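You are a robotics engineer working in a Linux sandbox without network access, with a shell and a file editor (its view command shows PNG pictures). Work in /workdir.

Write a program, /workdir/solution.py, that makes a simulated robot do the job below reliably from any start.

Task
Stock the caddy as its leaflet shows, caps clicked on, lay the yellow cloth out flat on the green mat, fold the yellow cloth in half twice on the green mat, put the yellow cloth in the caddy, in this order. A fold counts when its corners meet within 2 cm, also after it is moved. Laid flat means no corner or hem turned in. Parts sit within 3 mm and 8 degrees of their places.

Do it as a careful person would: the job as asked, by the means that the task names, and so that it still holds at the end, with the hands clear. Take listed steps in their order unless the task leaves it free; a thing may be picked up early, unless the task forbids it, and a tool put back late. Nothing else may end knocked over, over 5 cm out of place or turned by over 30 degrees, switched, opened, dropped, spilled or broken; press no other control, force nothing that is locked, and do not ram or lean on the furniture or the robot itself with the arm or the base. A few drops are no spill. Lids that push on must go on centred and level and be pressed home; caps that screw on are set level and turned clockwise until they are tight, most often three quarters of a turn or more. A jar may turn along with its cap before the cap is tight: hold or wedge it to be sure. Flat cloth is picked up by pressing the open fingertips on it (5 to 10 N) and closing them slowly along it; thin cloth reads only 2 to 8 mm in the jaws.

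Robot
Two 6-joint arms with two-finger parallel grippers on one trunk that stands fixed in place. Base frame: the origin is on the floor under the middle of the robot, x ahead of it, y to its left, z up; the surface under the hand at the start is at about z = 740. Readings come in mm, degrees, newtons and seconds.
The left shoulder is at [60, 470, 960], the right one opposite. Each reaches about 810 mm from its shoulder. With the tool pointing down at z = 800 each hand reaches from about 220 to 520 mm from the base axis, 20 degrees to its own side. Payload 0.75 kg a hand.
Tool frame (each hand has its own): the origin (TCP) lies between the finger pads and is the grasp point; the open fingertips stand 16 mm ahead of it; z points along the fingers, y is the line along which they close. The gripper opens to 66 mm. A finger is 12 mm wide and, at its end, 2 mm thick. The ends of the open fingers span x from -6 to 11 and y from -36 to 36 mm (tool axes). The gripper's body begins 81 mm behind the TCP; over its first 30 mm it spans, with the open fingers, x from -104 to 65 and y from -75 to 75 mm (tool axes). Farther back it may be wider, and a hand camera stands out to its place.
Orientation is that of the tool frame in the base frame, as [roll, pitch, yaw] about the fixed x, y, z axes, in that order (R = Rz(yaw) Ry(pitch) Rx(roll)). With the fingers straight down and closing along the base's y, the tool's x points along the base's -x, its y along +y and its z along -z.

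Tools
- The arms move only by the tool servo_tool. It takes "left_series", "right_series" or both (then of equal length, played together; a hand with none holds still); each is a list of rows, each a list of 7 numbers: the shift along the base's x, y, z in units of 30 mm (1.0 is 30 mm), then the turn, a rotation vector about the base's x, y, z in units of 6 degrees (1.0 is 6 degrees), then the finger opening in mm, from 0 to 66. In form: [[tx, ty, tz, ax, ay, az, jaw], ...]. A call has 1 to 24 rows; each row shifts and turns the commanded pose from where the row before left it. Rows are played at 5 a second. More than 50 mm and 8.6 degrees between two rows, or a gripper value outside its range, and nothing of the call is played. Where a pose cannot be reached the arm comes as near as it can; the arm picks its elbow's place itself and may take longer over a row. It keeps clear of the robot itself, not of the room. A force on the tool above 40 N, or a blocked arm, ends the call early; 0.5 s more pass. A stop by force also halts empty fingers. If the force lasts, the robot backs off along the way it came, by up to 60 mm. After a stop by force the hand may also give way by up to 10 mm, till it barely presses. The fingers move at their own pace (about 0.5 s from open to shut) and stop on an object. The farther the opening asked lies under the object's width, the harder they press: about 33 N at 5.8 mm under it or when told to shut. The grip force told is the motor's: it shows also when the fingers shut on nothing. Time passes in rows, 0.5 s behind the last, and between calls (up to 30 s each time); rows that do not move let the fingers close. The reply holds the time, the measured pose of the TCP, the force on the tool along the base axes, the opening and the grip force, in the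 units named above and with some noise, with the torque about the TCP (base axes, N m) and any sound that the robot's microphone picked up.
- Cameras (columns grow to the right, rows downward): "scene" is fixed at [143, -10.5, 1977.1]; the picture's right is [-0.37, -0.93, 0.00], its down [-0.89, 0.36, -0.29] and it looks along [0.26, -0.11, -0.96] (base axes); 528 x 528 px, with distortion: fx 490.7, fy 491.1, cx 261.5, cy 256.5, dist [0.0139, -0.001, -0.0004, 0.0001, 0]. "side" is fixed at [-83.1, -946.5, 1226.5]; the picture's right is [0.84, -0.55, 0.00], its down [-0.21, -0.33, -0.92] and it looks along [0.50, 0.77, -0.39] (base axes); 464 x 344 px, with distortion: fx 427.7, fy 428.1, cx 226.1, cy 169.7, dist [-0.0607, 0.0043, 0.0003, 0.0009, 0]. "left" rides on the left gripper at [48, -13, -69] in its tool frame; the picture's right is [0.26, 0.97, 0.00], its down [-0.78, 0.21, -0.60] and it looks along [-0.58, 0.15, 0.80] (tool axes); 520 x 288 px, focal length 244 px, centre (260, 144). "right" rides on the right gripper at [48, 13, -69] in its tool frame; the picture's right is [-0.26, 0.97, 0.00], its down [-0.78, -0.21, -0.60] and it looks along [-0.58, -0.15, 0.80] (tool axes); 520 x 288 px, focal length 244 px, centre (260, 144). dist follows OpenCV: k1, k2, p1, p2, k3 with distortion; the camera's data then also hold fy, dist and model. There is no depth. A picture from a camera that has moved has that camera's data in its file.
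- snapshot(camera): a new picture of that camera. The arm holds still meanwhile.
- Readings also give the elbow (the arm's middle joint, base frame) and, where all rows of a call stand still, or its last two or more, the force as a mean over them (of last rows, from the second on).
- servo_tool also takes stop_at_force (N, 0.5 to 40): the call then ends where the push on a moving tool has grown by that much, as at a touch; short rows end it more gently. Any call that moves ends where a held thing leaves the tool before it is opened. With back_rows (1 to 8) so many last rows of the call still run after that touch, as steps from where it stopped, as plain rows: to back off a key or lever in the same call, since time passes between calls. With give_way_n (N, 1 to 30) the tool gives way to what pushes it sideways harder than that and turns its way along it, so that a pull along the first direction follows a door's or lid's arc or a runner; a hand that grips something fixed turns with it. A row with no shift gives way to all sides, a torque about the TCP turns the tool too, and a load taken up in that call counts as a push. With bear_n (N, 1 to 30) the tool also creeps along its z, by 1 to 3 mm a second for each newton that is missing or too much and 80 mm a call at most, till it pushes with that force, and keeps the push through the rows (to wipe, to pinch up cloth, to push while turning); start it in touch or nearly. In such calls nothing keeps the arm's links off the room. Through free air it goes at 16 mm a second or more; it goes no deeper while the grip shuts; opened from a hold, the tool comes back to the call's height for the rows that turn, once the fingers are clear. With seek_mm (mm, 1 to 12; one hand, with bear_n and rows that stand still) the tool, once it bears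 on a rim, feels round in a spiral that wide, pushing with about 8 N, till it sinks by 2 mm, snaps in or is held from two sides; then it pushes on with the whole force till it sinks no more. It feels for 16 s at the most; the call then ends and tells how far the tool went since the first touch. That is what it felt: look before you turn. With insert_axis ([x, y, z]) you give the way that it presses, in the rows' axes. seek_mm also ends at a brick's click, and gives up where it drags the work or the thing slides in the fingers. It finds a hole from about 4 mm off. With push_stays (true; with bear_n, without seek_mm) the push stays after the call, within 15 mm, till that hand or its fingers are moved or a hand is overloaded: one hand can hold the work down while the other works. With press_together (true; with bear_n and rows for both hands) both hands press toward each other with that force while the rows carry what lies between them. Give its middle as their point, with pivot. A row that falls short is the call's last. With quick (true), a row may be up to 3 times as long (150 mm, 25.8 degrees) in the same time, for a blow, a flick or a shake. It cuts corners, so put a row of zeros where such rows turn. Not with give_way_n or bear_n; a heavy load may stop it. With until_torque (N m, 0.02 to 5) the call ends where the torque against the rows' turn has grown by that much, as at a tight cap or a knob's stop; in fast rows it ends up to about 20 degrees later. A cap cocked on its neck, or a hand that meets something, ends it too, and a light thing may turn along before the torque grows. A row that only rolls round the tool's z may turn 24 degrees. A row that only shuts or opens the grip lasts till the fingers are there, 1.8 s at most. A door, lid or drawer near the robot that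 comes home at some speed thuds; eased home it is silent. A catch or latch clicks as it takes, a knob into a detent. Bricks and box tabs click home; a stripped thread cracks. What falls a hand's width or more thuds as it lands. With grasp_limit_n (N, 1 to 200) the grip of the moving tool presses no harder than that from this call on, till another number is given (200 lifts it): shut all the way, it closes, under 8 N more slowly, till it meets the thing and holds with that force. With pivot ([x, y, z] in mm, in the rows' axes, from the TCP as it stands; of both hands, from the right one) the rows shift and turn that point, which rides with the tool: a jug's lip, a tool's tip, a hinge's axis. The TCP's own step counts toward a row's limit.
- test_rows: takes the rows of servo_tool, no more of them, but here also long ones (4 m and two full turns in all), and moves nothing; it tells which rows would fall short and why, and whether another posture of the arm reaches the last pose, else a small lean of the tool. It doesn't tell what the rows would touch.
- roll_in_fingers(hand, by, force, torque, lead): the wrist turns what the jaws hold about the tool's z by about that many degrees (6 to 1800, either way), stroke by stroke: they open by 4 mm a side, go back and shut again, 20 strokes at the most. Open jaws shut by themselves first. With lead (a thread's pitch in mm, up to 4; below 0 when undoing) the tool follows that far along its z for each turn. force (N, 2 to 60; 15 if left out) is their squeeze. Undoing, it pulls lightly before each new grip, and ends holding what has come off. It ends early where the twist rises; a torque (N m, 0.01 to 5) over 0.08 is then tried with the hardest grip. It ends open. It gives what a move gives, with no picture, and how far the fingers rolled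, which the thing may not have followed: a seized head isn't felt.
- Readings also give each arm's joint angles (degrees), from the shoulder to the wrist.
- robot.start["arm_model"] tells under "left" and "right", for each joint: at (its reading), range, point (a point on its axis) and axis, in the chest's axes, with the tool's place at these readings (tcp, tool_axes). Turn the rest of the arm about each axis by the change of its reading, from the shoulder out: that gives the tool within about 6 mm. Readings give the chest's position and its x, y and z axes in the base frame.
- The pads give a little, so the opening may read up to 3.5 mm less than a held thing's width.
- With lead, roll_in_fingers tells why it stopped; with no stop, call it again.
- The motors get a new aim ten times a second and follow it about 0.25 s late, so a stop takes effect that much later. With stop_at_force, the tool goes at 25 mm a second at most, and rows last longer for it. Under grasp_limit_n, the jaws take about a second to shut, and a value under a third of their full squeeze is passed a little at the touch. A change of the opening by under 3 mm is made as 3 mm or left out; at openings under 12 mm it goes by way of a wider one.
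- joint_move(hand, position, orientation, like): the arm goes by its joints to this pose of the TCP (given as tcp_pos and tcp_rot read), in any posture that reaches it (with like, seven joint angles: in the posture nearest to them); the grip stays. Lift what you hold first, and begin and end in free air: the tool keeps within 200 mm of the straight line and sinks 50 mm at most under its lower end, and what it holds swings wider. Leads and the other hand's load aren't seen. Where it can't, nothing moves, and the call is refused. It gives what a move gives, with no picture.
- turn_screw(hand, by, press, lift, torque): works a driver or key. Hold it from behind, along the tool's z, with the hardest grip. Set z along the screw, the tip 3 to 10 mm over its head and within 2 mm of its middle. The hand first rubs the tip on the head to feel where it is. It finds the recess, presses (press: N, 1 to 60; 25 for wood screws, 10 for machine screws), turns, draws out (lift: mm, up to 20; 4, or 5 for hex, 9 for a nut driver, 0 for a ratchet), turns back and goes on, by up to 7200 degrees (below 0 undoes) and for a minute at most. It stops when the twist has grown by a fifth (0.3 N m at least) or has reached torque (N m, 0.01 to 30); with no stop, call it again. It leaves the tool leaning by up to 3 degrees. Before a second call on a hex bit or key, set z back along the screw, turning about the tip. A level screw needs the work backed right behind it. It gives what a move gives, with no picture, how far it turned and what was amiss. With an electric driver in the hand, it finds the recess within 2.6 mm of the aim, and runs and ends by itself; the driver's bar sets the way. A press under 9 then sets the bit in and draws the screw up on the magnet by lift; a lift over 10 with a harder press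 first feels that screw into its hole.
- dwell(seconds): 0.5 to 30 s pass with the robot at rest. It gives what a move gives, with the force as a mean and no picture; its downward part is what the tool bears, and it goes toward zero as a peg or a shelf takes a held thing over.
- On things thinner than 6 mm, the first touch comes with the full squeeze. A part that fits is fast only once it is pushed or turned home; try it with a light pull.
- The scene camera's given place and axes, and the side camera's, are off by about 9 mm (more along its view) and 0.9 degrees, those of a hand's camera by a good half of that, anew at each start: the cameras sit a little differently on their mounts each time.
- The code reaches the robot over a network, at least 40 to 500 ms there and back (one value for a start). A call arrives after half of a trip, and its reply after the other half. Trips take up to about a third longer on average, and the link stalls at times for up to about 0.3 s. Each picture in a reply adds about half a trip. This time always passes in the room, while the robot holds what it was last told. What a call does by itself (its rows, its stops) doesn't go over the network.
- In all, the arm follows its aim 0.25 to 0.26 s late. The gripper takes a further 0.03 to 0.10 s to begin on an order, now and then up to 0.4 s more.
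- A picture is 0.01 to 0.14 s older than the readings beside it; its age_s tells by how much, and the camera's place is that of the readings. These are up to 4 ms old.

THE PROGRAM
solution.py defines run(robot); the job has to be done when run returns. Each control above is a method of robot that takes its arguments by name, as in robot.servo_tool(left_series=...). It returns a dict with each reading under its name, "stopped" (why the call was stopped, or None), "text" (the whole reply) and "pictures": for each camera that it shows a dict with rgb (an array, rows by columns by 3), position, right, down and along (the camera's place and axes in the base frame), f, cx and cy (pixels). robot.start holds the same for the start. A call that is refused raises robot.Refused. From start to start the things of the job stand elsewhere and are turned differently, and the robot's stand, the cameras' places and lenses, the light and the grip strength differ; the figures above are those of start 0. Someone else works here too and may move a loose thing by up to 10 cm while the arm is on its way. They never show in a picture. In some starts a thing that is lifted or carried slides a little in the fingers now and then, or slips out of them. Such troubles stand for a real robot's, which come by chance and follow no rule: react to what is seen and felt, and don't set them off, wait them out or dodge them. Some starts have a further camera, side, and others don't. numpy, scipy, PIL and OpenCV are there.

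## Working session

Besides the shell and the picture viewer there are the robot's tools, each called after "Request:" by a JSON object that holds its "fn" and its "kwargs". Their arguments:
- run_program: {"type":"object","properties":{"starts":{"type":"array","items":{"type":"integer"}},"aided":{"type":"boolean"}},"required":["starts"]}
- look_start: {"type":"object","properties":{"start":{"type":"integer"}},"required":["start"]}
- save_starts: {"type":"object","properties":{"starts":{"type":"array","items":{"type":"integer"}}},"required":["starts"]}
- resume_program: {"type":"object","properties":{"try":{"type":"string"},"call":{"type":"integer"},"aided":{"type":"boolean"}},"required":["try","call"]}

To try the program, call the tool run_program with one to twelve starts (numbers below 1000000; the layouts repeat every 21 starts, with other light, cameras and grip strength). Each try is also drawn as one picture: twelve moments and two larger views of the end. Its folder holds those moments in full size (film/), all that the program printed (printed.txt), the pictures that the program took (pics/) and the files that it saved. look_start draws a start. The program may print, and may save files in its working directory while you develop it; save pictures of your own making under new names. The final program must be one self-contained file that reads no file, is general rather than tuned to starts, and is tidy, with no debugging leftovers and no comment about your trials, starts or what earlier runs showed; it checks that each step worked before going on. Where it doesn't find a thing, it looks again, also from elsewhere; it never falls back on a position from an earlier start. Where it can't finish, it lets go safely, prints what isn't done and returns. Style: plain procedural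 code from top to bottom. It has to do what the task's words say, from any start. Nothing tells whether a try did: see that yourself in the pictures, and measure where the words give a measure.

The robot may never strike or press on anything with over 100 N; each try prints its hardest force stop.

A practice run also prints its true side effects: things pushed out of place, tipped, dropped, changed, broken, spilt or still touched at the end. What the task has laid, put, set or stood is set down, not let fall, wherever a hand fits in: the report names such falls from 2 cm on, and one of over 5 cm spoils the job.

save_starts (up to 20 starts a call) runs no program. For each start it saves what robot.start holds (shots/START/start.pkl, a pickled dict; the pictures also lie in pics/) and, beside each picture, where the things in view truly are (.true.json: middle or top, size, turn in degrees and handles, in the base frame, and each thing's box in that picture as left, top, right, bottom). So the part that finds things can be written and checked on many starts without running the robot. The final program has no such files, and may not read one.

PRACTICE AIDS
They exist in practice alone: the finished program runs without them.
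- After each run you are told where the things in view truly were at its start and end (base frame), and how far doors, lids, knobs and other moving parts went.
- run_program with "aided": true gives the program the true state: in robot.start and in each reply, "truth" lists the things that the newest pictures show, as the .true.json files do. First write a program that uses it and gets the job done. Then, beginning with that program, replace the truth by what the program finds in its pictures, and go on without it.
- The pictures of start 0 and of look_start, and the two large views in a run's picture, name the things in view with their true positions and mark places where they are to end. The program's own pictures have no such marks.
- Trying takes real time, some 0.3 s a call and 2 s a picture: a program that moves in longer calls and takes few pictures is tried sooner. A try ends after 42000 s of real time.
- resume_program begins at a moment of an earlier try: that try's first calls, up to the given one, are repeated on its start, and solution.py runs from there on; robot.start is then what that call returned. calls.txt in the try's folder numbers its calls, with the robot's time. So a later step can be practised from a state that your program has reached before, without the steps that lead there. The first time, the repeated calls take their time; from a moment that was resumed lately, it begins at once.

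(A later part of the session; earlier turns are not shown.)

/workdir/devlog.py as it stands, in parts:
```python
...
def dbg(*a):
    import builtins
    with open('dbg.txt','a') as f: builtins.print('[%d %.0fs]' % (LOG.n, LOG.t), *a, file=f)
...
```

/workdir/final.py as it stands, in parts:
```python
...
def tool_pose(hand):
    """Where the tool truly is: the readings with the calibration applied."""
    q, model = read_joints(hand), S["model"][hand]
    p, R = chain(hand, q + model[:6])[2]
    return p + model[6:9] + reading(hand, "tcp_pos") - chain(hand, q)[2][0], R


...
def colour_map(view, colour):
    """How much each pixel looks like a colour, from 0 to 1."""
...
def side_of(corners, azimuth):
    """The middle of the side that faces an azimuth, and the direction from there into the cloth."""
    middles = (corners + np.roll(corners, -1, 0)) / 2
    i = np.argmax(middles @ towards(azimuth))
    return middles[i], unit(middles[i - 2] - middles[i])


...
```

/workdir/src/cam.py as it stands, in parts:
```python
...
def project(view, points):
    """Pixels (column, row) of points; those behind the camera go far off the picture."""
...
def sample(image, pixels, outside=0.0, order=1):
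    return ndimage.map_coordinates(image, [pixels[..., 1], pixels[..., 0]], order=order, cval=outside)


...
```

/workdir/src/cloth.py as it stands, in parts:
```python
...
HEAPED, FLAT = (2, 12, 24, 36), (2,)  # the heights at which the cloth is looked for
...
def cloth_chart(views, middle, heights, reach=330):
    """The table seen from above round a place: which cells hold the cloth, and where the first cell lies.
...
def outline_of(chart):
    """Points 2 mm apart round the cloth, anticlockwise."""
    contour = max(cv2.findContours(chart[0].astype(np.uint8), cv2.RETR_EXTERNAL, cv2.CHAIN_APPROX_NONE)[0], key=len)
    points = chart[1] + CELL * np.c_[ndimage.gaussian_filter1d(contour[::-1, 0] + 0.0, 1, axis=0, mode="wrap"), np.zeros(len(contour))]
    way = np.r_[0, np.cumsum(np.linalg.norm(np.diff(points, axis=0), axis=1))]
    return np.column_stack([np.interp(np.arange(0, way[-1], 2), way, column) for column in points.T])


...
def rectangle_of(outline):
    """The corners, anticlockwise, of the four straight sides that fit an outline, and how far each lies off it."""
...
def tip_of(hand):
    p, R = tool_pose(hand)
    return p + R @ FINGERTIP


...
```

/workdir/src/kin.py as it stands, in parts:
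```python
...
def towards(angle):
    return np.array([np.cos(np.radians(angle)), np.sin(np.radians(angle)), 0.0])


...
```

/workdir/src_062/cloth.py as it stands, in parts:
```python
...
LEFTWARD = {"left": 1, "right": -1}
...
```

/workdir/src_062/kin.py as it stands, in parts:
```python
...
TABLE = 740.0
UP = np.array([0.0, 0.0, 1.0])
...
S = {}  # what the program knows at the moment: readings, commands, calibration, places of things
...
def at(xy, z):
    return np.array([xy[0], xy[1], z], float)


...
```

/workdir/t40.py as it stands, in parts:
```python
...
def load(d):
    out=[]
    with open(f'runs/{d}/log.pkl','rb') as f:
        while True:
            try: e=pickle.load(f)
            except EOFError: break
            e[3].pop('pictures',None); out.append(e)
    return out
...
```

View /workdir/v/a.jpg

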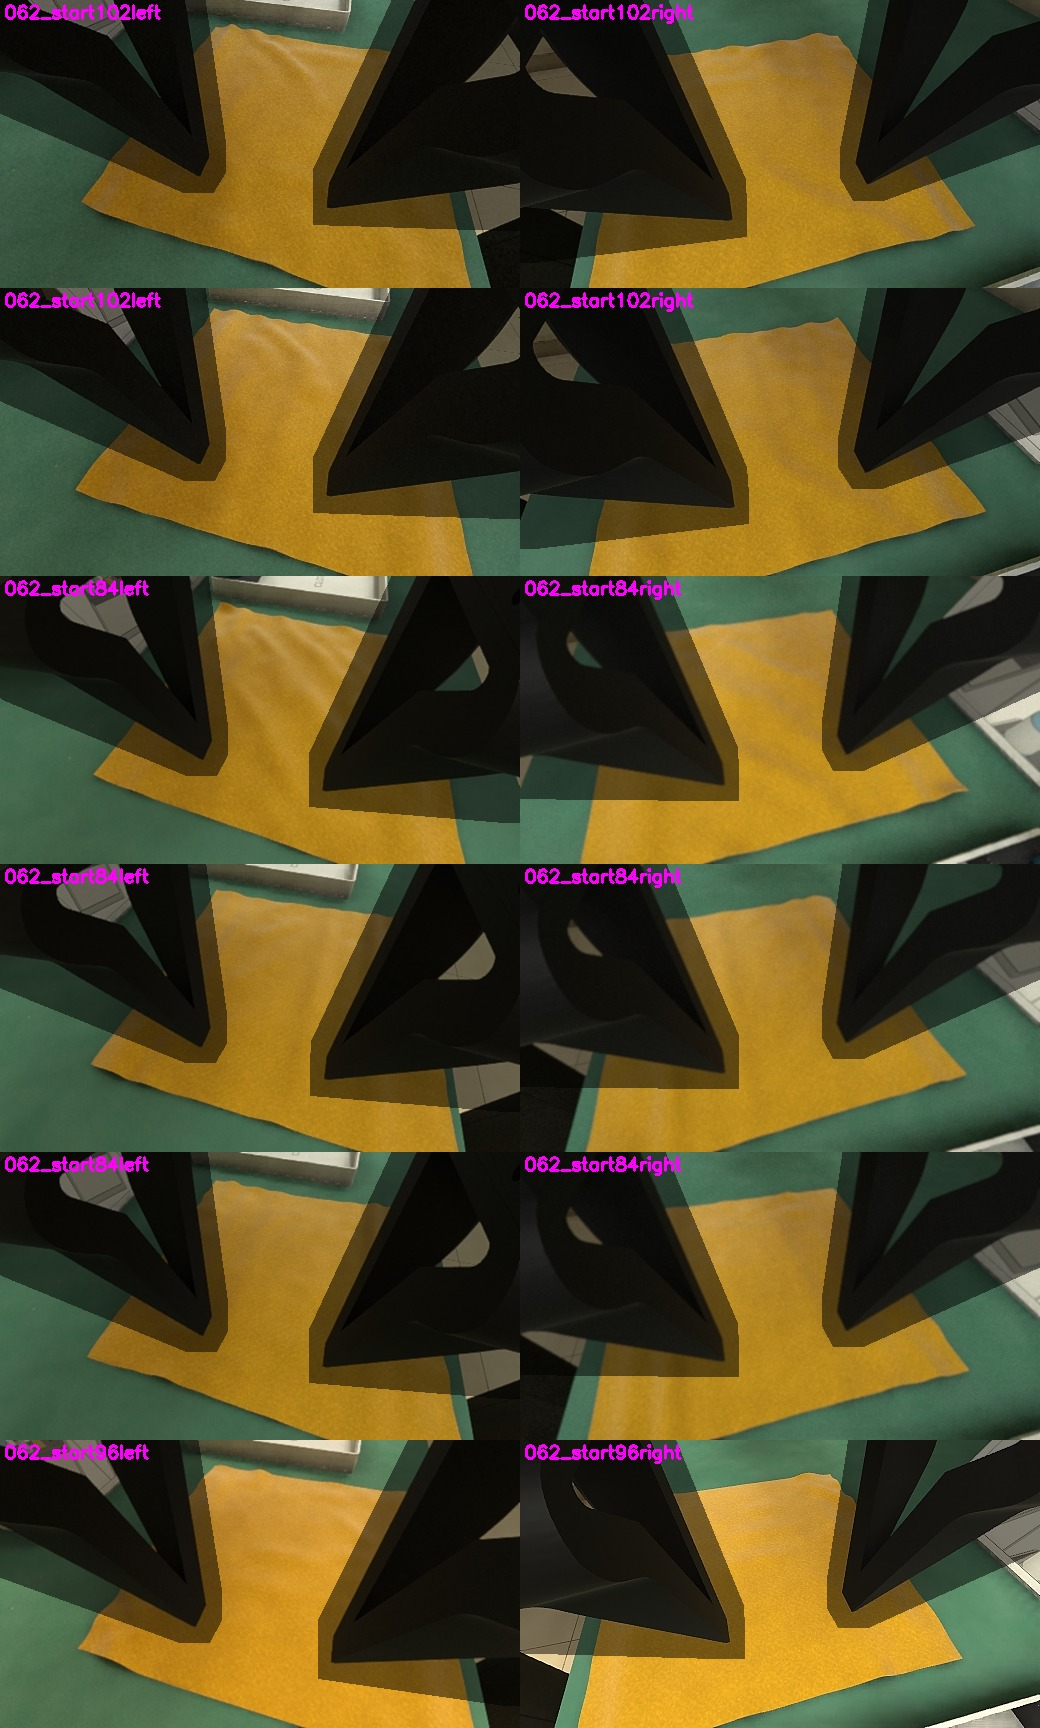

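```bash
cd /workdir && cat > t96.py <<'E'
from offl import *
E=pickle.load(open('fold1.pkl','rb'))
def hem_ends(view,place,inward):
    along=np.cross(inward,UP);along*=np.sign(along[0]);steps=np.arange(-175,175.1,0.5);ends=[]
    for way in (1,-1):
        got=[]
        for by in range(0,60,4):
            px=project(view,place+1.5*UP+by*inward+way*np.arange(120,175,0.5)[:,None]*along)
            c=sample(colour_map(view,'cloth'),px);fr=sample(view['free'],px,order=0)
            k=np.argmax(c<0.5)
            if 4<k<len(c)-6 and fr[k-4:k+5].all(): got.append((by,120+0.5*k))
        ends.append((np.median([g[1] for g in got[:5]]),got[0][0],len(got)) if got else (np.nan,0,0))
    return ends
for e in E:
    S.update(e['S']);line=f"{e['run']:13}"
    c,_=rectangle_of(outline_of(cloth_chart(e['views'],at(e['flat'].mean(0),TABLE),FLAT)))
    for k,(hand,side) in enumerate(LEFTWARD.items()):
        v=[v for v in e['hover'] if v['name']==hand][-1];edge,inward=side_of(c,90*side);tip=at(e['tips'][k],TABLE)
        (f,fb,fn),(n,nb,nn)=hem_ends(v,tip,inward)
        NL,FL,FR,NR=e['flat'];F,N=((FL,NL),(FR,NR))[k]
        tru=np.linalg.norm((tip-F)[:2])-np.linalg.norm((tip-N)[:2])
        g=e['fold'];d=((g[1]-g[0]),(g[2]-g[3]))[k]
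        line+=f" | {hand[0]} plan {2*(edge-tip)[0]:4.0f} true {tru:4.0f} own {f-n:5.1f} (len {f+n:3.0f} {fb:2} {nb:2}) w {e['w'][k]:4} -> {d[0]:4.0f},{d[1]:4.0f}"
    print(line)
E
python3 t96.py
```

```text
053_start43   | l plan   -5 true   -3 own  -3.0 (len 289  0  4) w  2.7 ->    3,   2 | r plan    3 true   -1 own  -2.0 (len 299  0 12) w  2.7 ->    1,  10
053_start46   | l plan    3 true    3 own   5.0 (len 299  0 20) w  2.4 ->    3,   2 | r plan   -1 true    1 own   0.5 (len 296  0  4) w  2.4 ->    6,   3
053_start47   | l plan    6 true    3 own   8.5 (len 296  0 16) w  2.5 ->   -2,  -5 | r plan    4 true    4 own   3.5 (len 298  0 16) w  2.5 ->    1,   1
053_start48   | l plan  -10 true  -10 own  -7.5 (len 298  0  8) w  2.4 ->   -1,   0 | r plan    2 true   -0 own   0.5 (len 294  0 12) w  2.7 ->   -3,   8
053_start49   | l plan   -2 true   -1 own   4.5 (len 296  0  8) w  2.5 ->    8,  -5 | r plan   -4 true  -11 own -12.5 (len 296  0 16) w 10.0 ->    1,  -6
053_start50   | l plan   -4 true    1 own   4.0 (len 296  0  8) w  2.7 ->    2,  -1 | r plan   -5 true   -1 own   3.0 (len 298  0 12) w  2.7 ->    1,   1
053_start54   | l plan   -3 true   -2 own   1.0 (len 297  0  4) w  2.6 ->    3,   3 | r plan   -1 true   -5 own   4.5 (len 298  0 16) w  2.6 ->   -4,   5
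053_start56   | l plan   -0 true   -3 own  -5.0 (len 296  0 16) w  2.4 ->    7,   8 | r plan   -3 true   -1 own   0.5 (len 292  0 20) w  2.4 ->    2,   3
053_start57   | l plan   -5 true   12 own  -3.0 (len 297  0 20) w  2.6 ->   18,  14 | r plan   -5 true   -7 own -10.5 (len 290  0 16) w  2.6 ->    3,   4
053_start58   | l plan   -0 true   -8 own  -3.5 (len 304  0  8) w  2.7 ->    2,   1 | r plan   -2 true   -9 own  -1.5 (len 284  0 12) w  2.7 ->   -2,   1
053_start61   | l plan   -8 true  -13 own   2.5 (len 300  0 16) w  2.6 ->   -6, -12 | r plan    5 true    5 own   7.0 (len 295  0 12) w  2.6 ->    0,  -3
053_start61   | l plan   -3 true   -7 own   4.0 (len 296  0 20) w  2.6 ->    8,   9 | r plan   -2 true   -2 own  -0.5 (len 290  0 16) w  2.6 ->    4,   1
054_start42   | l plan    1 true   -6 own   1.5 (len 300  0 20) w  2.5 ->  -16,  11 | r plan    0 true   -1 own   6.5 (len 296  0 12) w  2.5 ->    1,   6
054_start65   | l plan   -0 true   -1 own  12.5 (len 300  0 16) w  2.7 ->   15,  11 | r plan    1 true   -1 own   2.0 (len 294  0 24) w  2.7 ->    3,   7
054_start69   | l plan   -4 true   -1 own  -3.5 (len 298  0  0) w  2.6 ->    3, -10 | r plan    1 true    1 own  -0.5 (len 292  0 16) w  2.6 ->  -13,  -5
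054_start75   | l plan   -6 true   -8 own   0.5 (len 292  0 12) w  3.5 ->  -10,   3 | r plan   -0 true   -3 own  -2.0 (len 291  0 12) w  2.6 ->    1,   7
054_start78   | l plan  -11 true  -12 own  -9.5 (len 298  0  8) w  2.7 ->  -29,  15 | r plan    0 true    6 own  -2.0 (len 298  0  8) w  2.7 ->    8,  10
054_start79   | l plan    6 true    2 own   6.5 (len 294  0  8) w  2.7 ->    4, -10 | r plan   -0 true   -6 own  -9.5 (len 294  0  8) w  2.4 ->  -11, -12
054_start80   | l plan   -3 true   -6 own  -2.5 (len 298  0 16) w  2.7 ->    3,  -2 | r plan   -5 true   -6 own  -4.5 (len 294  0 24) w  2.7 ->    3,  -3
054_start83   | l plan   -6 true   -3 own  -4.5 (len 296  0 20) w  2.5 ->   15,  12 | r plan   -6 true   -4 own  -4.0 (len 293  0 12) w  2.5 ->    5,   7
062_start101  | l plan    2 true   -6 own  -2.0 (len 292  0 16) w  3.2 ->    4, -14 | r plan    4 true    7 own   4.5 (len 294  0 12) w  2.6 ->    0,  -5
062_start101  | l plan    4 true   -3 own   2.5 (len 294  0 24) w  2.6 ->   -4,  -4 | r plan    4 true    1 own   2.5 (len 294  0 16) w  2.6 ->    0,   0
062_start102  | l plan   -1 true   -0 own   4.5 (len 298  0  8) w  4.8 ->   13, -15 | r plan    8 true    5 own   3.5 (len 284  0 20) w  2.5 ->    2, -10
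062_start102  | l plan    0 true   -2 own  10.0 (len 301  0  8) w  2.7 ->   22, -14 | r plan    1 true   -4 own  -0.5 (len 290  0 20) w  2.7 ->    2, -14
062_start84   | l plan    1 true   -3 own   5.5 (len 298  0  8) w  3.8 ->    8, -19 | r plan    1 true   -3 own   3.5 (len 292  0 12) w  2.6 ->  -14, -14
062_start84   | l plan   -1 true   -2 own   6.5 (len 294  0  8) w  2.5 ->   36, -14 | r plan    4 true    2 own   6.0 (len 293  0 12) w  2.6 ->    5, -12
062_start84   | l plan   -1 true   -7 own   2.5 (len 298  0 12) w  2.5 ->   16,  -1 | r plan    4 true    2 own   5.5 (len 292  0 12) w  2.6 ->    2,  -5
062_start85   | l plan    4 true   -1 own   5.5 (len 294  0  8) w  2.6 ->    1,  -1 | r plan    4 true    4 own   3.0 (len 295  0 16) w  2.6 ->    2,  -3
062_start85   | l plan    4 true   -4 own   4.0 (len 293  0  4) w  2.6 ->   -4,  -9 | r plan    3 true    2 own   7.5 (len 296  0 12) w  2.6 ->    2,   2
062_start87   | l plan    2 true   -3 own   2.5 (len 302  0  8) w  2.5 ->   -1,   3 | r plan    3 true    4 own   2.0 (len 288  0 20) w  2.5 ->    3,   6
062_start89   | l plan    8 true   10 own  13.0 (len 291  0  0) w  2.6 ->    0,  15 | r plan   13 true   19 own  15.0 (len 292  0 12) w  2.6 ->   35,  14
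062_start89   | l plan    1 true    2 own   4.5 (len 296  0  4) w  2.6 ->   -7,  -2 | r plan    1 true   -2 own  -3.5 (len 290  0 12) w  2.6 ->   -2,   3
062_start93   | l plan   -4 true   -1 own   4.5 (len 302  0 16) w  2.3 ->   -1,  -4 | r plan    9 true    4 own   7.0 (len 294  0  4) w  2.3 ->    0,  -3
062_start95   | l plan   -0 true   -4 own   2.0 (len 297  0 12) w  2.5 ->    5,   0 | r plan   -1 true   -0 own   3.0 (len 289  0 40) w  2.5 ->    0,   1
062_start96   | l plan   -0 true   -2 own   5.5 (len 292  0 20) w  2.5 ->    2,  -6 | r plan    3 true   -5 own  -1.5 (len 294  0  8) w  2.5 ->    3,  -1
062_start97   | l plan   -3 true   -5 own   4.5 (len 302  0  8) w  2.6 ->    1,  -9 | r plan   -2 true   -1 own   2.5 (len 290  0  8) w  2.6 ->    1,   3
062_start98   | l plan   11 true   11 own  13.5 (len 290  0 12) w  2.6 ->    0,  -2 | r plan    8 true    7 own   6.0 (len 283  0 20) w  2.6 ->    2,  -2
062_start98   | l plan    4 true    5 own  12.5 (len 302  0 16) w  2.6 ->   10,  12 | r plan    7 true    5 own   6.5 (len 294  0 24) w  2.6 ->    0,   1
```

```bash
cd /workdir && cat > t97.py <<'E'
from offl import *
E=pickle.load(open('fold1.pkl','rb'));R=[];logs={}
for e in E:
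    if not e['run'].startswith('062'): continue
    S.update(e['S']);line=f"{e['run']:13}"
    if e['run'] not in logs: logs={e['run']:load('runs/'+e['run'])}
    L=logs[e['run']]
    c,_=rectangle_of(outline_of(cloth_chart(e['views'],at(e['flat'].mean(0),TABLE),FLAT)))
    for hand,side in LEFTWARD.items():
        edge,inward=side_of(c,90*side);along=np.cross(inward,UP);along*=np.sign(along[0]);place=edge+14*inward-0.5*towards(0);row=[];ro=[]
        for i,name,kw,rep in L:
            if e['sn']<i<=e['pn'] and name=='servo_tool':
                S['reading']=rep;d=tip_of(hand)-place;row.append((d@along,d[2]));ro.append(np.degrees(np.arcsin(tool_pose(hand)[1][2,1]))*np.sign(tool_pose(hand)[1][0,1]))
        line+=' | '+' '.join('%4.1f'%r[0] for r in row)+' z%4.1f roll %4.1f %4.1f w%4.1f'%(row[-3][1],ro[-4],ro[-3],e['w'][side<0])
    print(line)
E
python3 t97.py
```

```text
062_start101  | -5.7 -0.8  0.9  0.8  0.7  1.0  1.2 z-0.2 roll  0.2  0.1 w 3.2 | -2.9 -0.1  1.5  1.6 -0.1 -3.5 -3.6 z-0.6 roll  0.0  0.1 w 2.6
062_start101  | -3.7 -3.1  0.6  0.1  0.2 -0.8 -0.8 z-0.2 roll -0.2  0.1 w 2.6 | -1.8 -1.6  1.2 -0.3 -0.4 -2.4 -2.4 z-0.7 roll  0.0  0.1 w 2.6
062_start102  | -2.2  1.0  0.8  2.1  3.0 -0.4  1.1 z 1.7 roll  0.3  0.5 w 4.8 | -2.4 -2.1  1.2  0.2 -2.8 -3.9 -3.4 z-3.3 roll  0.1 -0.1 w 2.5
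062_start102  | -2.4 -0.8  0.7  0.7  1.6 -0.1 -0.1 z 1.9 roll  0.2  0.5 w 2.7 | -5.1 -1.2 -0.1  0.8  1.2  0.3  0.3 z-3.0 roll  0.1  0.1 w 2.7
062_start84   | -0.7 -1.2 -1.3  1.2  2.1 -0.2 -0.2 z 1.7 roll  0.3  0.4 w 3.8 | -1.4 -1.1  2.1  2.0  1.3  0.1  0.1 z 0.9 roll  0.4  0.1 w 2.6
062_start84   | -1.5 -0.2 -1.3  0.4  0.8  0.8  0.4 z 1.6 roll -0.1 -0.1 w 2.5 | -3.8 -0.9  1.5  0.3  0.4 -0.8 -0.7 z 0.9 roll  0.3  0.1 w 2.6
062_start84   | -5.4 -0.4  1.6  1.6  1.6  0.6  0.6 z 1.5 roll  0.1  0.1 w 2.5 | -5.5 -1.4  1.9  1.0  1.0 -0.9 -0.9 z 0.8 roll  0.0  0.2 w 2.6
062_start85   | -3.7 -0.2  1.4  0.8  0.3 -1.4 -1.4 z-0.9 roll  0.2  0.3 w 2.6 | -4.2 -2.0  1.6 -1.0 -0.8 -1.9 -1.7 z-1.1 roll -0.2 -0.0 w 2.6
062_start85   | -1.6 -1.8  0.1  2.4  0.3 -0.0  0.0 z-0.4 roll  0.5  0.2 w 2.6 | -4.5 -0.7  1.0  1.2  0.7 -2.3 -2.3 z-0.6 roll  0.1  0.2 w 2.6
062_start87   | -5.6 -1.0 -1.3  2.5  2.7  0.8  0.8 z 2.2 roll  0.7  0.6 w 2.5 | -2.8 -1.1  0.3 -0.4 -2.2 -3.8 -2.1 z-1.5 roll  0.4 -0.1 w 2.5
062_start89   | -3.0 -0.1 -0.0 -0.4  0.6 -4.5 -4.4 z 0.9 roll  0.2  0.5 w 2.6 | -4.3  0.5 -1.3  1.4 -1.1 -5.2 -5.3 z-2.4 roll  0.4  0.2 w 2.6
062_start89   | -2.9  0.7 -0.8 -0.1  1.4 -0.2 -0.3 z 1.1 roll -0.1  0.3 w 2.6 | -2.7 -1.4 -0.5  0.6 -0.2 -0.1  0.2 z-2.0 roll  0.1 -0.0 w 2.6
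062_start93   | -3.2 -1.7  2.1  2.2  3.1  0.9  0.9 z 0.8 roll -0.1  0.1 w 2.3 | -1.4 -2.7  1.2  0.2 -1.1 -3.0 -2.3 z-1.2 roll  0.2 -0.1 w 2.3
062_start95   | -4.1 -2.5 -0.4  2.0  2.7  2.0  2.0 z 0.2 roll  0.3  0.4 w 2.5 | -0.2 -2.6 -1.6 -0.2  0.4 -0.8 -0.7 z 0.9 roll  0.2  0.1 w 2.5
062_start96   | -3.8 -4.4  2.0  0.8  0.8  0.1  0.1 z-0.9 roll  0.1  0.1 w 2.5 |  0.0 -2.1 -1.3 -0.2  0.5 -0.5 -0.5 z-1.2 roll -0.0 -0.0 w 2.5
062_start97   | -5.7  0.2 -0.0  0.7  1.7  1.7  1.7 z 1.7 roll  0.1  0.2 w 2.6 | -2.3 -2.1  0.2  0.8  1.3  1.5  1.5 z-1.3 roll  0.2  0.2 w 2.6
062_start98   | -4.2 -2.9  1.4 -1.8 -1.6 -5.1 -5.0 z 0.0 roll  0.0  0.0 w 2.6 | -2.6 -0.4 -0.8 -0.8 -2.2 -3.4 -3.2 z-2.0 roll  0.2  0.1 w 2.6
062_start98   | -1.1 -3.5  0.4 -1.5 -1.1 -2.0 -2.0 z-0.2 roll -0.1  0.0 w 2.6 | -0.2 -1.7  1.5  1.3 -1.0 -2.1 -2.1 z-2.0 roll  0.5  0.1 w 2.6
```

```bash
cd /workdir; cat > t98.py <<'E'
import sys,re,glob,ast,numpy as np
np.set_printoptions(precision=0,suppress=True,linewidth=200)
for r in sys.argv[1:]:
  for d in sorted(glob.glob(f'runs/{r}_start*')):
    f=re.sub(r'\n(?!\[\d+ \d+s\])',' ',open(d+'/dbg.txt').read()).split('\n');line=''
    for i,l in enumerate(f):
        m=re.match(r'\[(\d+) \d+s\] (see \d+|FOLD\d) (\[\[.*?\]\]) ([\d.]+) ([\d.]+)',l)
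        if line and ' pinch ' in l and 'F1' in line: line+=' w'+re.findall(r"\]\), ([\d.]+)",l)[0]
        if line and 'scooped' in l: line+=' bite'+l.split('scooped')[1].split()[-2].strip('[]')
        if line and ' lag ' in l: line+=' lag'+l.split('lag')[1]
        if line and 'AGAIN' in l: line+=' AGAIN'
        if not m: continue
        c=np.array(ast.literal_eval(m[3]),float)
        if m[2].startswith('see'):
            if line: print(line);line=''
            mid=c.mean(0);order=[int(np.argmax((c-mid)@v)) for v in ([-1,1,0],[1,1,0],[1,-1,0],[-1,-1,0])]
        elif m[2]=='FOLD1':
            g=c[order];line=f'{d[5:]:12} F1 %d,%d %d,%d'%(*(g[1]-g[0])[:2],*(g[2]-g[3])[:2])
        else:
            c=c[order];D=np.linalg.norm(c[:,None]-c,axis=2).max();D2=np.linalg.norm((c[:,None]-c)[...,:2],axis=2).max()
            line+=f' |@{m[1]} '+' '.join('%d,%d'%tuple((c[k]-c[0])[:2]) for k in (1,2,3))+' z'+'/'.join('%d'%(z-740) for z in c[:,2])+' D%d/%d'%(D2,D)+f[i+1].split(']]')[-1].replace(' ','').replace('.',' ')
    if line: print(line)
E
python3 t98.py 062 054 053 050
```

```text
062_start101 F1 5,-19 -26,-2 AGAIN
062_start101 F1 -4,-4 0,0 w2.6 |@814 -4,-5 -5,15 -13,8 z2/11/16/21 D20/24[-6 -11 -11 -171 ] bite9.1 w4.9 |@839 -5,1 -4,12 -11,7 z6/14/15/19 D13/18[-9 -7 -13 -14 ] lag [9 9]
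062_start102 F1 13,-15 2,-10 AGAIN
062_start102 F1 22,-14 2,-14 w2.3 |@697 23,-15 17,0 14,-34 z2/2/7/9 D36/37[-8 -10 -6 -171 ] bite5.8 w3.2 |@722 21,-19 13,-9 8,-36 z7/5/10/12 D36/37[-8 -7 -10 -14 ] lag [37  9] AGAIN
062_start84  F1 8,-19 -14,-14 AGAIN
062_start84  F1 36,-14 5,-12 AGAIN
062_start84  F1 16,-1 2,-5 w3.0 |@792 17,-1 12,16 6,-1 z10/9/13/15 D20/20[-6 -11 -1 -168 ] bite3.5 w9.6 |@817 5,-3 4,8 1,-13 z7/7/8/11 D21/21[-7 -9 -10 -14 ] lag [24  5] AGAIN
062_start85  F1 1,-1 2,-3 w3.1 |@517 1,-1 0,5 -11,-4 z1/2/4/14 D14/17[-4 -16 -9 -164 ] bite5. w4.8 |@542 0,0 0,3 -9,-5 z5/7/8/18 D12/16[-7 -5 -11 -14 ] lag [19  2] AGAIN
062_start85  F1 -4,-9 3,2 w2.4 |@895 -4,-9 3,1 -52,-62 z1/12/12/18 D83/83[-5 -14 -8 -160 ] bite0. w10.8 |@920 -3,-5 3,2 4,-19 z5/14/16/13 D21/21[-9 -11 -9 -14 ] lag [28  4] AGAIN
062_start87  F1 -1,3 3,6 w5.7 |@591 -1,4 -2,10 -1,7 z1/3/3/6 D10/10[-5 -14 -8 -165 ] bite6.9 w5.5 |@616 1,3 3,1 5,-5 z6/8/9/15 D8/11[-6 -9 -9 -14 ] lag [10  2]
062_start89  F1 0,15 35,14 AGAIN
062_start89  F1 -7,-2 -2,3 w4.4 |@937 -6,0 3,5 4,2 z1/8/13/14 D10/13[-6 -13 -9 -163 ] bite6.4 w4.4 |@962 -3,5 4,3 6,0 z5/12/18/17 D10/13[-4 -10 -11 -14 ] lag [6 3]
062_start93  F1 -1,-4 0,-3 w3.9 |@443 1,-3 1,6 -9,-1 z1/5/15/24 D12/24[-3 -13 -7 -169 ] bite6.6 w4.7 |@471 0,0 3,0 0,-8 z5/10/18/16 D8/13[-4 -10 -13 -14 ] lag [12  3]
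062_start95  F1 5,0 0,1 w3.1 |@468 4,2 -5,22 -7,13 z1/3/4/6 D22/22[-6 -11 -8 -172 ] bite6.8 w4.0 |@493 1,3 -5,14 -7,7 z5/6/8/11 D14/15[-8 -10 -17 -14 ] lag [0 8]
062_start96  F1 2,-6 3,-1 w4.7 |@568 1,-3 -1,12 1,5 z1/3/6/7 D15/15[-5 -13 -9 -172 ] bite5.3 w5.2 |@593 -1,1 -3,8 -3,1 z5/8/9/11 D8/9[-9 -10 -13 -14 ] lag [9 3]
062_start97  F1 1,-9 1,3 w8.4 |@464 1,-5 0,6 0,0 z1/9/7/14 D11/13[-5 -12 -9 -167 ] bite5.7 w5.2 |@489 -1,-1 -3,6 -3,-1 z5/14/12/18 D7/13[-9 -11 -15 -14 ] lag [11  1]
062_start98  F1 0,-2 2,-2 w3.9 |@484 0,-1 -2,12 -37,-60 z1/3/3/31 D80/84[1 -9 -9 -173 ] AGAIN
062_start98  F1 10,12 0,1 w3.1 |@808 14,12 16,19 14,5 z1/7/17/26 D24/29[-1 -11 -8 -165 ] bite6. w10.9 |@833 -1,2 1,4 7,-11 z5/11/19/14 D16/16[-8 -12 -7 -14 ] lag [21  3] AGAIN
054_start42  F1 -16,11 1,6 w6.1 |@174 -15,11 -7,21 -6,16 z1/4/8/9 D22/23[-9 -14 -5 -172 ] bite7.3 w4.2 |@209 -7,8 2,8 2,4 z5/11/13/14 D10/12[-9 -1 -14 -14 ]
054_start65  F1 15,11 3,7 w8.6 |@301 16,12 -6,5 9,15 z1/2/5/15 D23/23[-4 -11 -9 -167 ] bite1. w4.7 |@336 1,4 -7,-3 -1,1 z5/11/10/21 D10/16[-9 -6 -12 -14 ]
054_start69  F1 3,-10 -13,-5 w3.2 |@334 4,-7 -8,16 0,4 z1/4/5/4 D25/25[-2 -9 -2 -174 ] bite-0. w10.8 |@369 2,-4 -9,11 3,-10 z7/11/12/10 D24/24[-4 -10 -8 -14 ]
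054_start75  F1 -10,3 1,7 w8.5 |@209 -11,8 -13,10 11,-163 z1/5/17/1 D174/175[1 -3 46 -114 ] bite8.4 w2.6 |@244 -11,11 -15,14 19,-138 z5/9/18/5 D155/156[8 0 23 -14 ]
054_start78  F1 -29,15 8,10 w8.7 |@350 -28,15 -9,13 7,-110 z1/2/8/1 D129/129[-0 -17 43 -115 ] bite7.1 w2.3 |@385 -29,20 -12,15 4,-103 z5/9/10/5 D127/127[-2 0 18 -14 ]
054_start79  F1 4,-10 -11,-12 w5.1 |@263 4,-12 -20,17 -11,-7 z1/12/18/11 D37/38[-1 -5 -1 -174 ] bite7.1 w3.5 |@298 5,-15 -21,15 -6,-13 z5/13/11/16 D39/39[4 -3 -2 -14 ]
054_start80  F1 3,-2 3,-3 w3.0 |@271 3,-3 -5,11 -13,-2 z1/1/17/12 D16/22[-4 -12 -9 -167 ] bite9.6 w10.3 |@307 1,1 -6,9 -4,-11 z5/6/15/13 D20/20[105 -285 380 -14 ]
054_start83  F1 15,12 5,7 w4.5 |@363 15,12 15,25 12,23 z3/1/4/6 D29/29[-5 -13 -8 -171 ] bite8.7 w4.8 |@398 16,12 18,13 18,8 z6/5/10/11 D22/22[-8 -7 -12 -14 ]
053_start43  F1 3,2 1,10 w3.5 |@818 2,2 -38,-4 -20,8 z5/7/4/3 D40/40[-5 -12 -9 -168 ] bite1. w9.4 |@843 1,3 -31,-1 -13,7 z8/11/8/13 D32/32[-3 -10 -14 -14 ]
053_start46  F1 3,2 6,3 w4.8 |@480 3,2 2,13 -1,5 z1/2/3/11 D13/13[-5 -16 -8 -169 ] bite7.6 w4.4 |@505 2,4 3,5 0,-3 z5/7/8/18 D8/13[-7 -2 -11 -14 ]
053_start47  F1 -2,-5 1,1 w4.5 |@499 2,1 6,4 7,-4 z1/3/4/5 D8/9[-1 -17 -8 -163 ] bite7.7 w10.4 |@524 0,2 2,1 5,-16 z6/9/11/8 D18/18[-8 -12 -11 -14 ]
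053_start48  F1 -1,0 -3,8 w4.5 |@450 -2,1 4,6 5,3 z2/3/2/7 D7/8[-6 -11 -10 -163 ] bite8.5 w4.8 |@475 -1,2 4,2 5,-2 z6/8/8/11 D7/7[-6 -12 -10 -14 ]
053_start49  F1 8,-5 1,-6 w4.2 |@493 4,-3 3,8 -10,-1 z1/1/8/12 D15/17[-7 -7 -9 -172 ] bite9. w11.0 |@518 2,1 -1,7 -7,-12 z5/6/15/18 D19/20[-7 -9 -6 -14 ]
053_start50  F1 2,-1 1,1 w4.8 |@607 2,-2 0,4 -6,3 z1/2/14/9 D9/13[-3 -14 -7 -166 ] bite9.6 w5.1 |@635 1,2 1,0 -1,-5 z5/6/16/13 D7/11[-6 -3 -10 -14 ]
053_start54  F1 3,3 -4,5 w4.9 |@391 1,4 1,14 2,5 z1/2/2/5 D14/14[-6 -16 -8 -171 ] bite9.2 w4.1 |@416 1,5 1,7 3,-3 z5/6/7/10 D10/10[-9 -7 -10 -14 ]
053_start56  F1 7,8 2,3 w3.6 |@499 8,8 16,8 15,2 z1/2/2/4 D17/17[-3 -15 -9 -161 ] bite9.4 w4.4 |@524 8,2 16,-3 16,-11 z5/6/5/8 D19/19[-6 -7 -8 -14 ]
053_start57  F1 18,14 3,4 w7.2 |@616 16,16 11,25 9,19 z3/2/10/10 D27/28[-7 -14 -7 -170 ] bite6.5 w4.6 |@641 18,16 15,15 14,9 z7/6/16/16 D24/24[-8 -2 -13 -14 ]
053_start58  F1 2,1 -2,1 w7.1 |@471 2,0 -7,16 -13,4 z1/8/8/18 D18/21[-7 -15 -7 -170 ] bite7.9 w9.2 |@496 1,3 -9,12 -11,-3 z5/13/17/20 D15/19[-6 -6 -13 -14 ]
053_start61  F1 -6,-12 0,-3 w3.0 |@436 4,-4 -7,23 -9,3 z1/8/3/8 D29/29[-3 -4 12 -165 ] AGAIN
053_start61  F1 8,9 4,1 w4.4 |@931 11,13 15,23 3,15 z3/1/12/10 D27/28[-6 -16 -10 -166 ] bite4.4 w4.4 |@956 14,14 15,21 8,16 z7/5/15/14 D25/27[-9 -4 -12 -14 ]
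050_start1   F1 1,9 0,6 w5.2 |@179 2,9 4,24 6,20 z1/2/3/8 D24/24 bite10.9 w4.2 |@205 2,7 6,8 10,3 z5/8/10/13 D10/13
050_start10  F1 -12,-6 1,2 w4.6 |@199 -3,2 4,11 -1,11 z1/2/1/6 D11/12 bite6.6 w4.8 |@225 -1,2 4,0 4,-6 z5/10/11/12 D9/10
050_start11  F1 2,2 2,2 w4.3 |@183 0,4 4,21 2,16 z1/3/7/10 D21/22 bite8.1 w4.3 |@209 -1,3 4,7 2,1 z5/7/12/14 D8/10
050_start15  F1 3,1 3,0 w3.1 |@169 2,1 -1,24 -10,16 z1/3/3/13 D24/24 bite9.7 w4.1 |@195 2,3 0,11 -4,-2 z5/7/8/17 D13/16
050_start17  F1 -4,-2 26,-23 w6.0 |@323 2,2 -2,30 -20,-1 z1/6/6/6 D35/35 bite9. w4.4 |@349 1,4 -3,17 -24,-11 z5/11/15/11 D35/35
050_start19  F1 -7,-1 -13,-5 w4.6 |@253 -7,2 -12,21 -3,11 z1/2/1/8 D24/24 bite6.6 w4.2 |@279 -6,3 -6,9 2,-5 z5/6/7/12 D16/16
050_start2   F1 1,-10 1,-3 w5.0 |@222 -1,-6 -2,16 1,7 z1/2/8/7 D22/22 bite8.6 w4.7 |@248 -1,-3 -6,8 -4,-4 z5/7/12/11 D12/13
050_start3   F1 -4,1 -13,8 w8.3 |@261 -5,1 -21,5 -15,5 z1/7/7/5 D21/22 bite-1. w3.2 |@287 -3,1 -17,5 -9,4 z5/13/11/12 D17/18
050_start5   F1 -1,-32 1,0 w4.2 |@181 -2,-30 -3,12 -2,7 z1/2/6/6 D42/42 bite0. w4.2 |@207 -6,-27 0,6 1,2 z5/6/13/13 D33/34
050_start6   F1 -2,-2 2,1 w5.0 |@160 -1,-1 1,18 -2,15 z1/3/3/8 D19/19 bite10.3 w4.5 |@186 -2,2 0,7 14,-25 z6/6/10/10 D34/34
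050_start7   F1 4,1 2,5 w4.8 |@190 4,0 -2,11 1,10 z1/2/11/11 D12/15 bite8.4 w4.8 |@216 2,3 -5,1 2,-1 z5/7/17/17 D7/13
050_start9   F1 2,-6 -2,-2 w4.2 |@302 2,-4 4,15 3,10 z1/2/4/6 D19/19 bite-1. w4.9 |@328 1,-1 -1,7 -2,2 z5/6/11/13 D8/9
```

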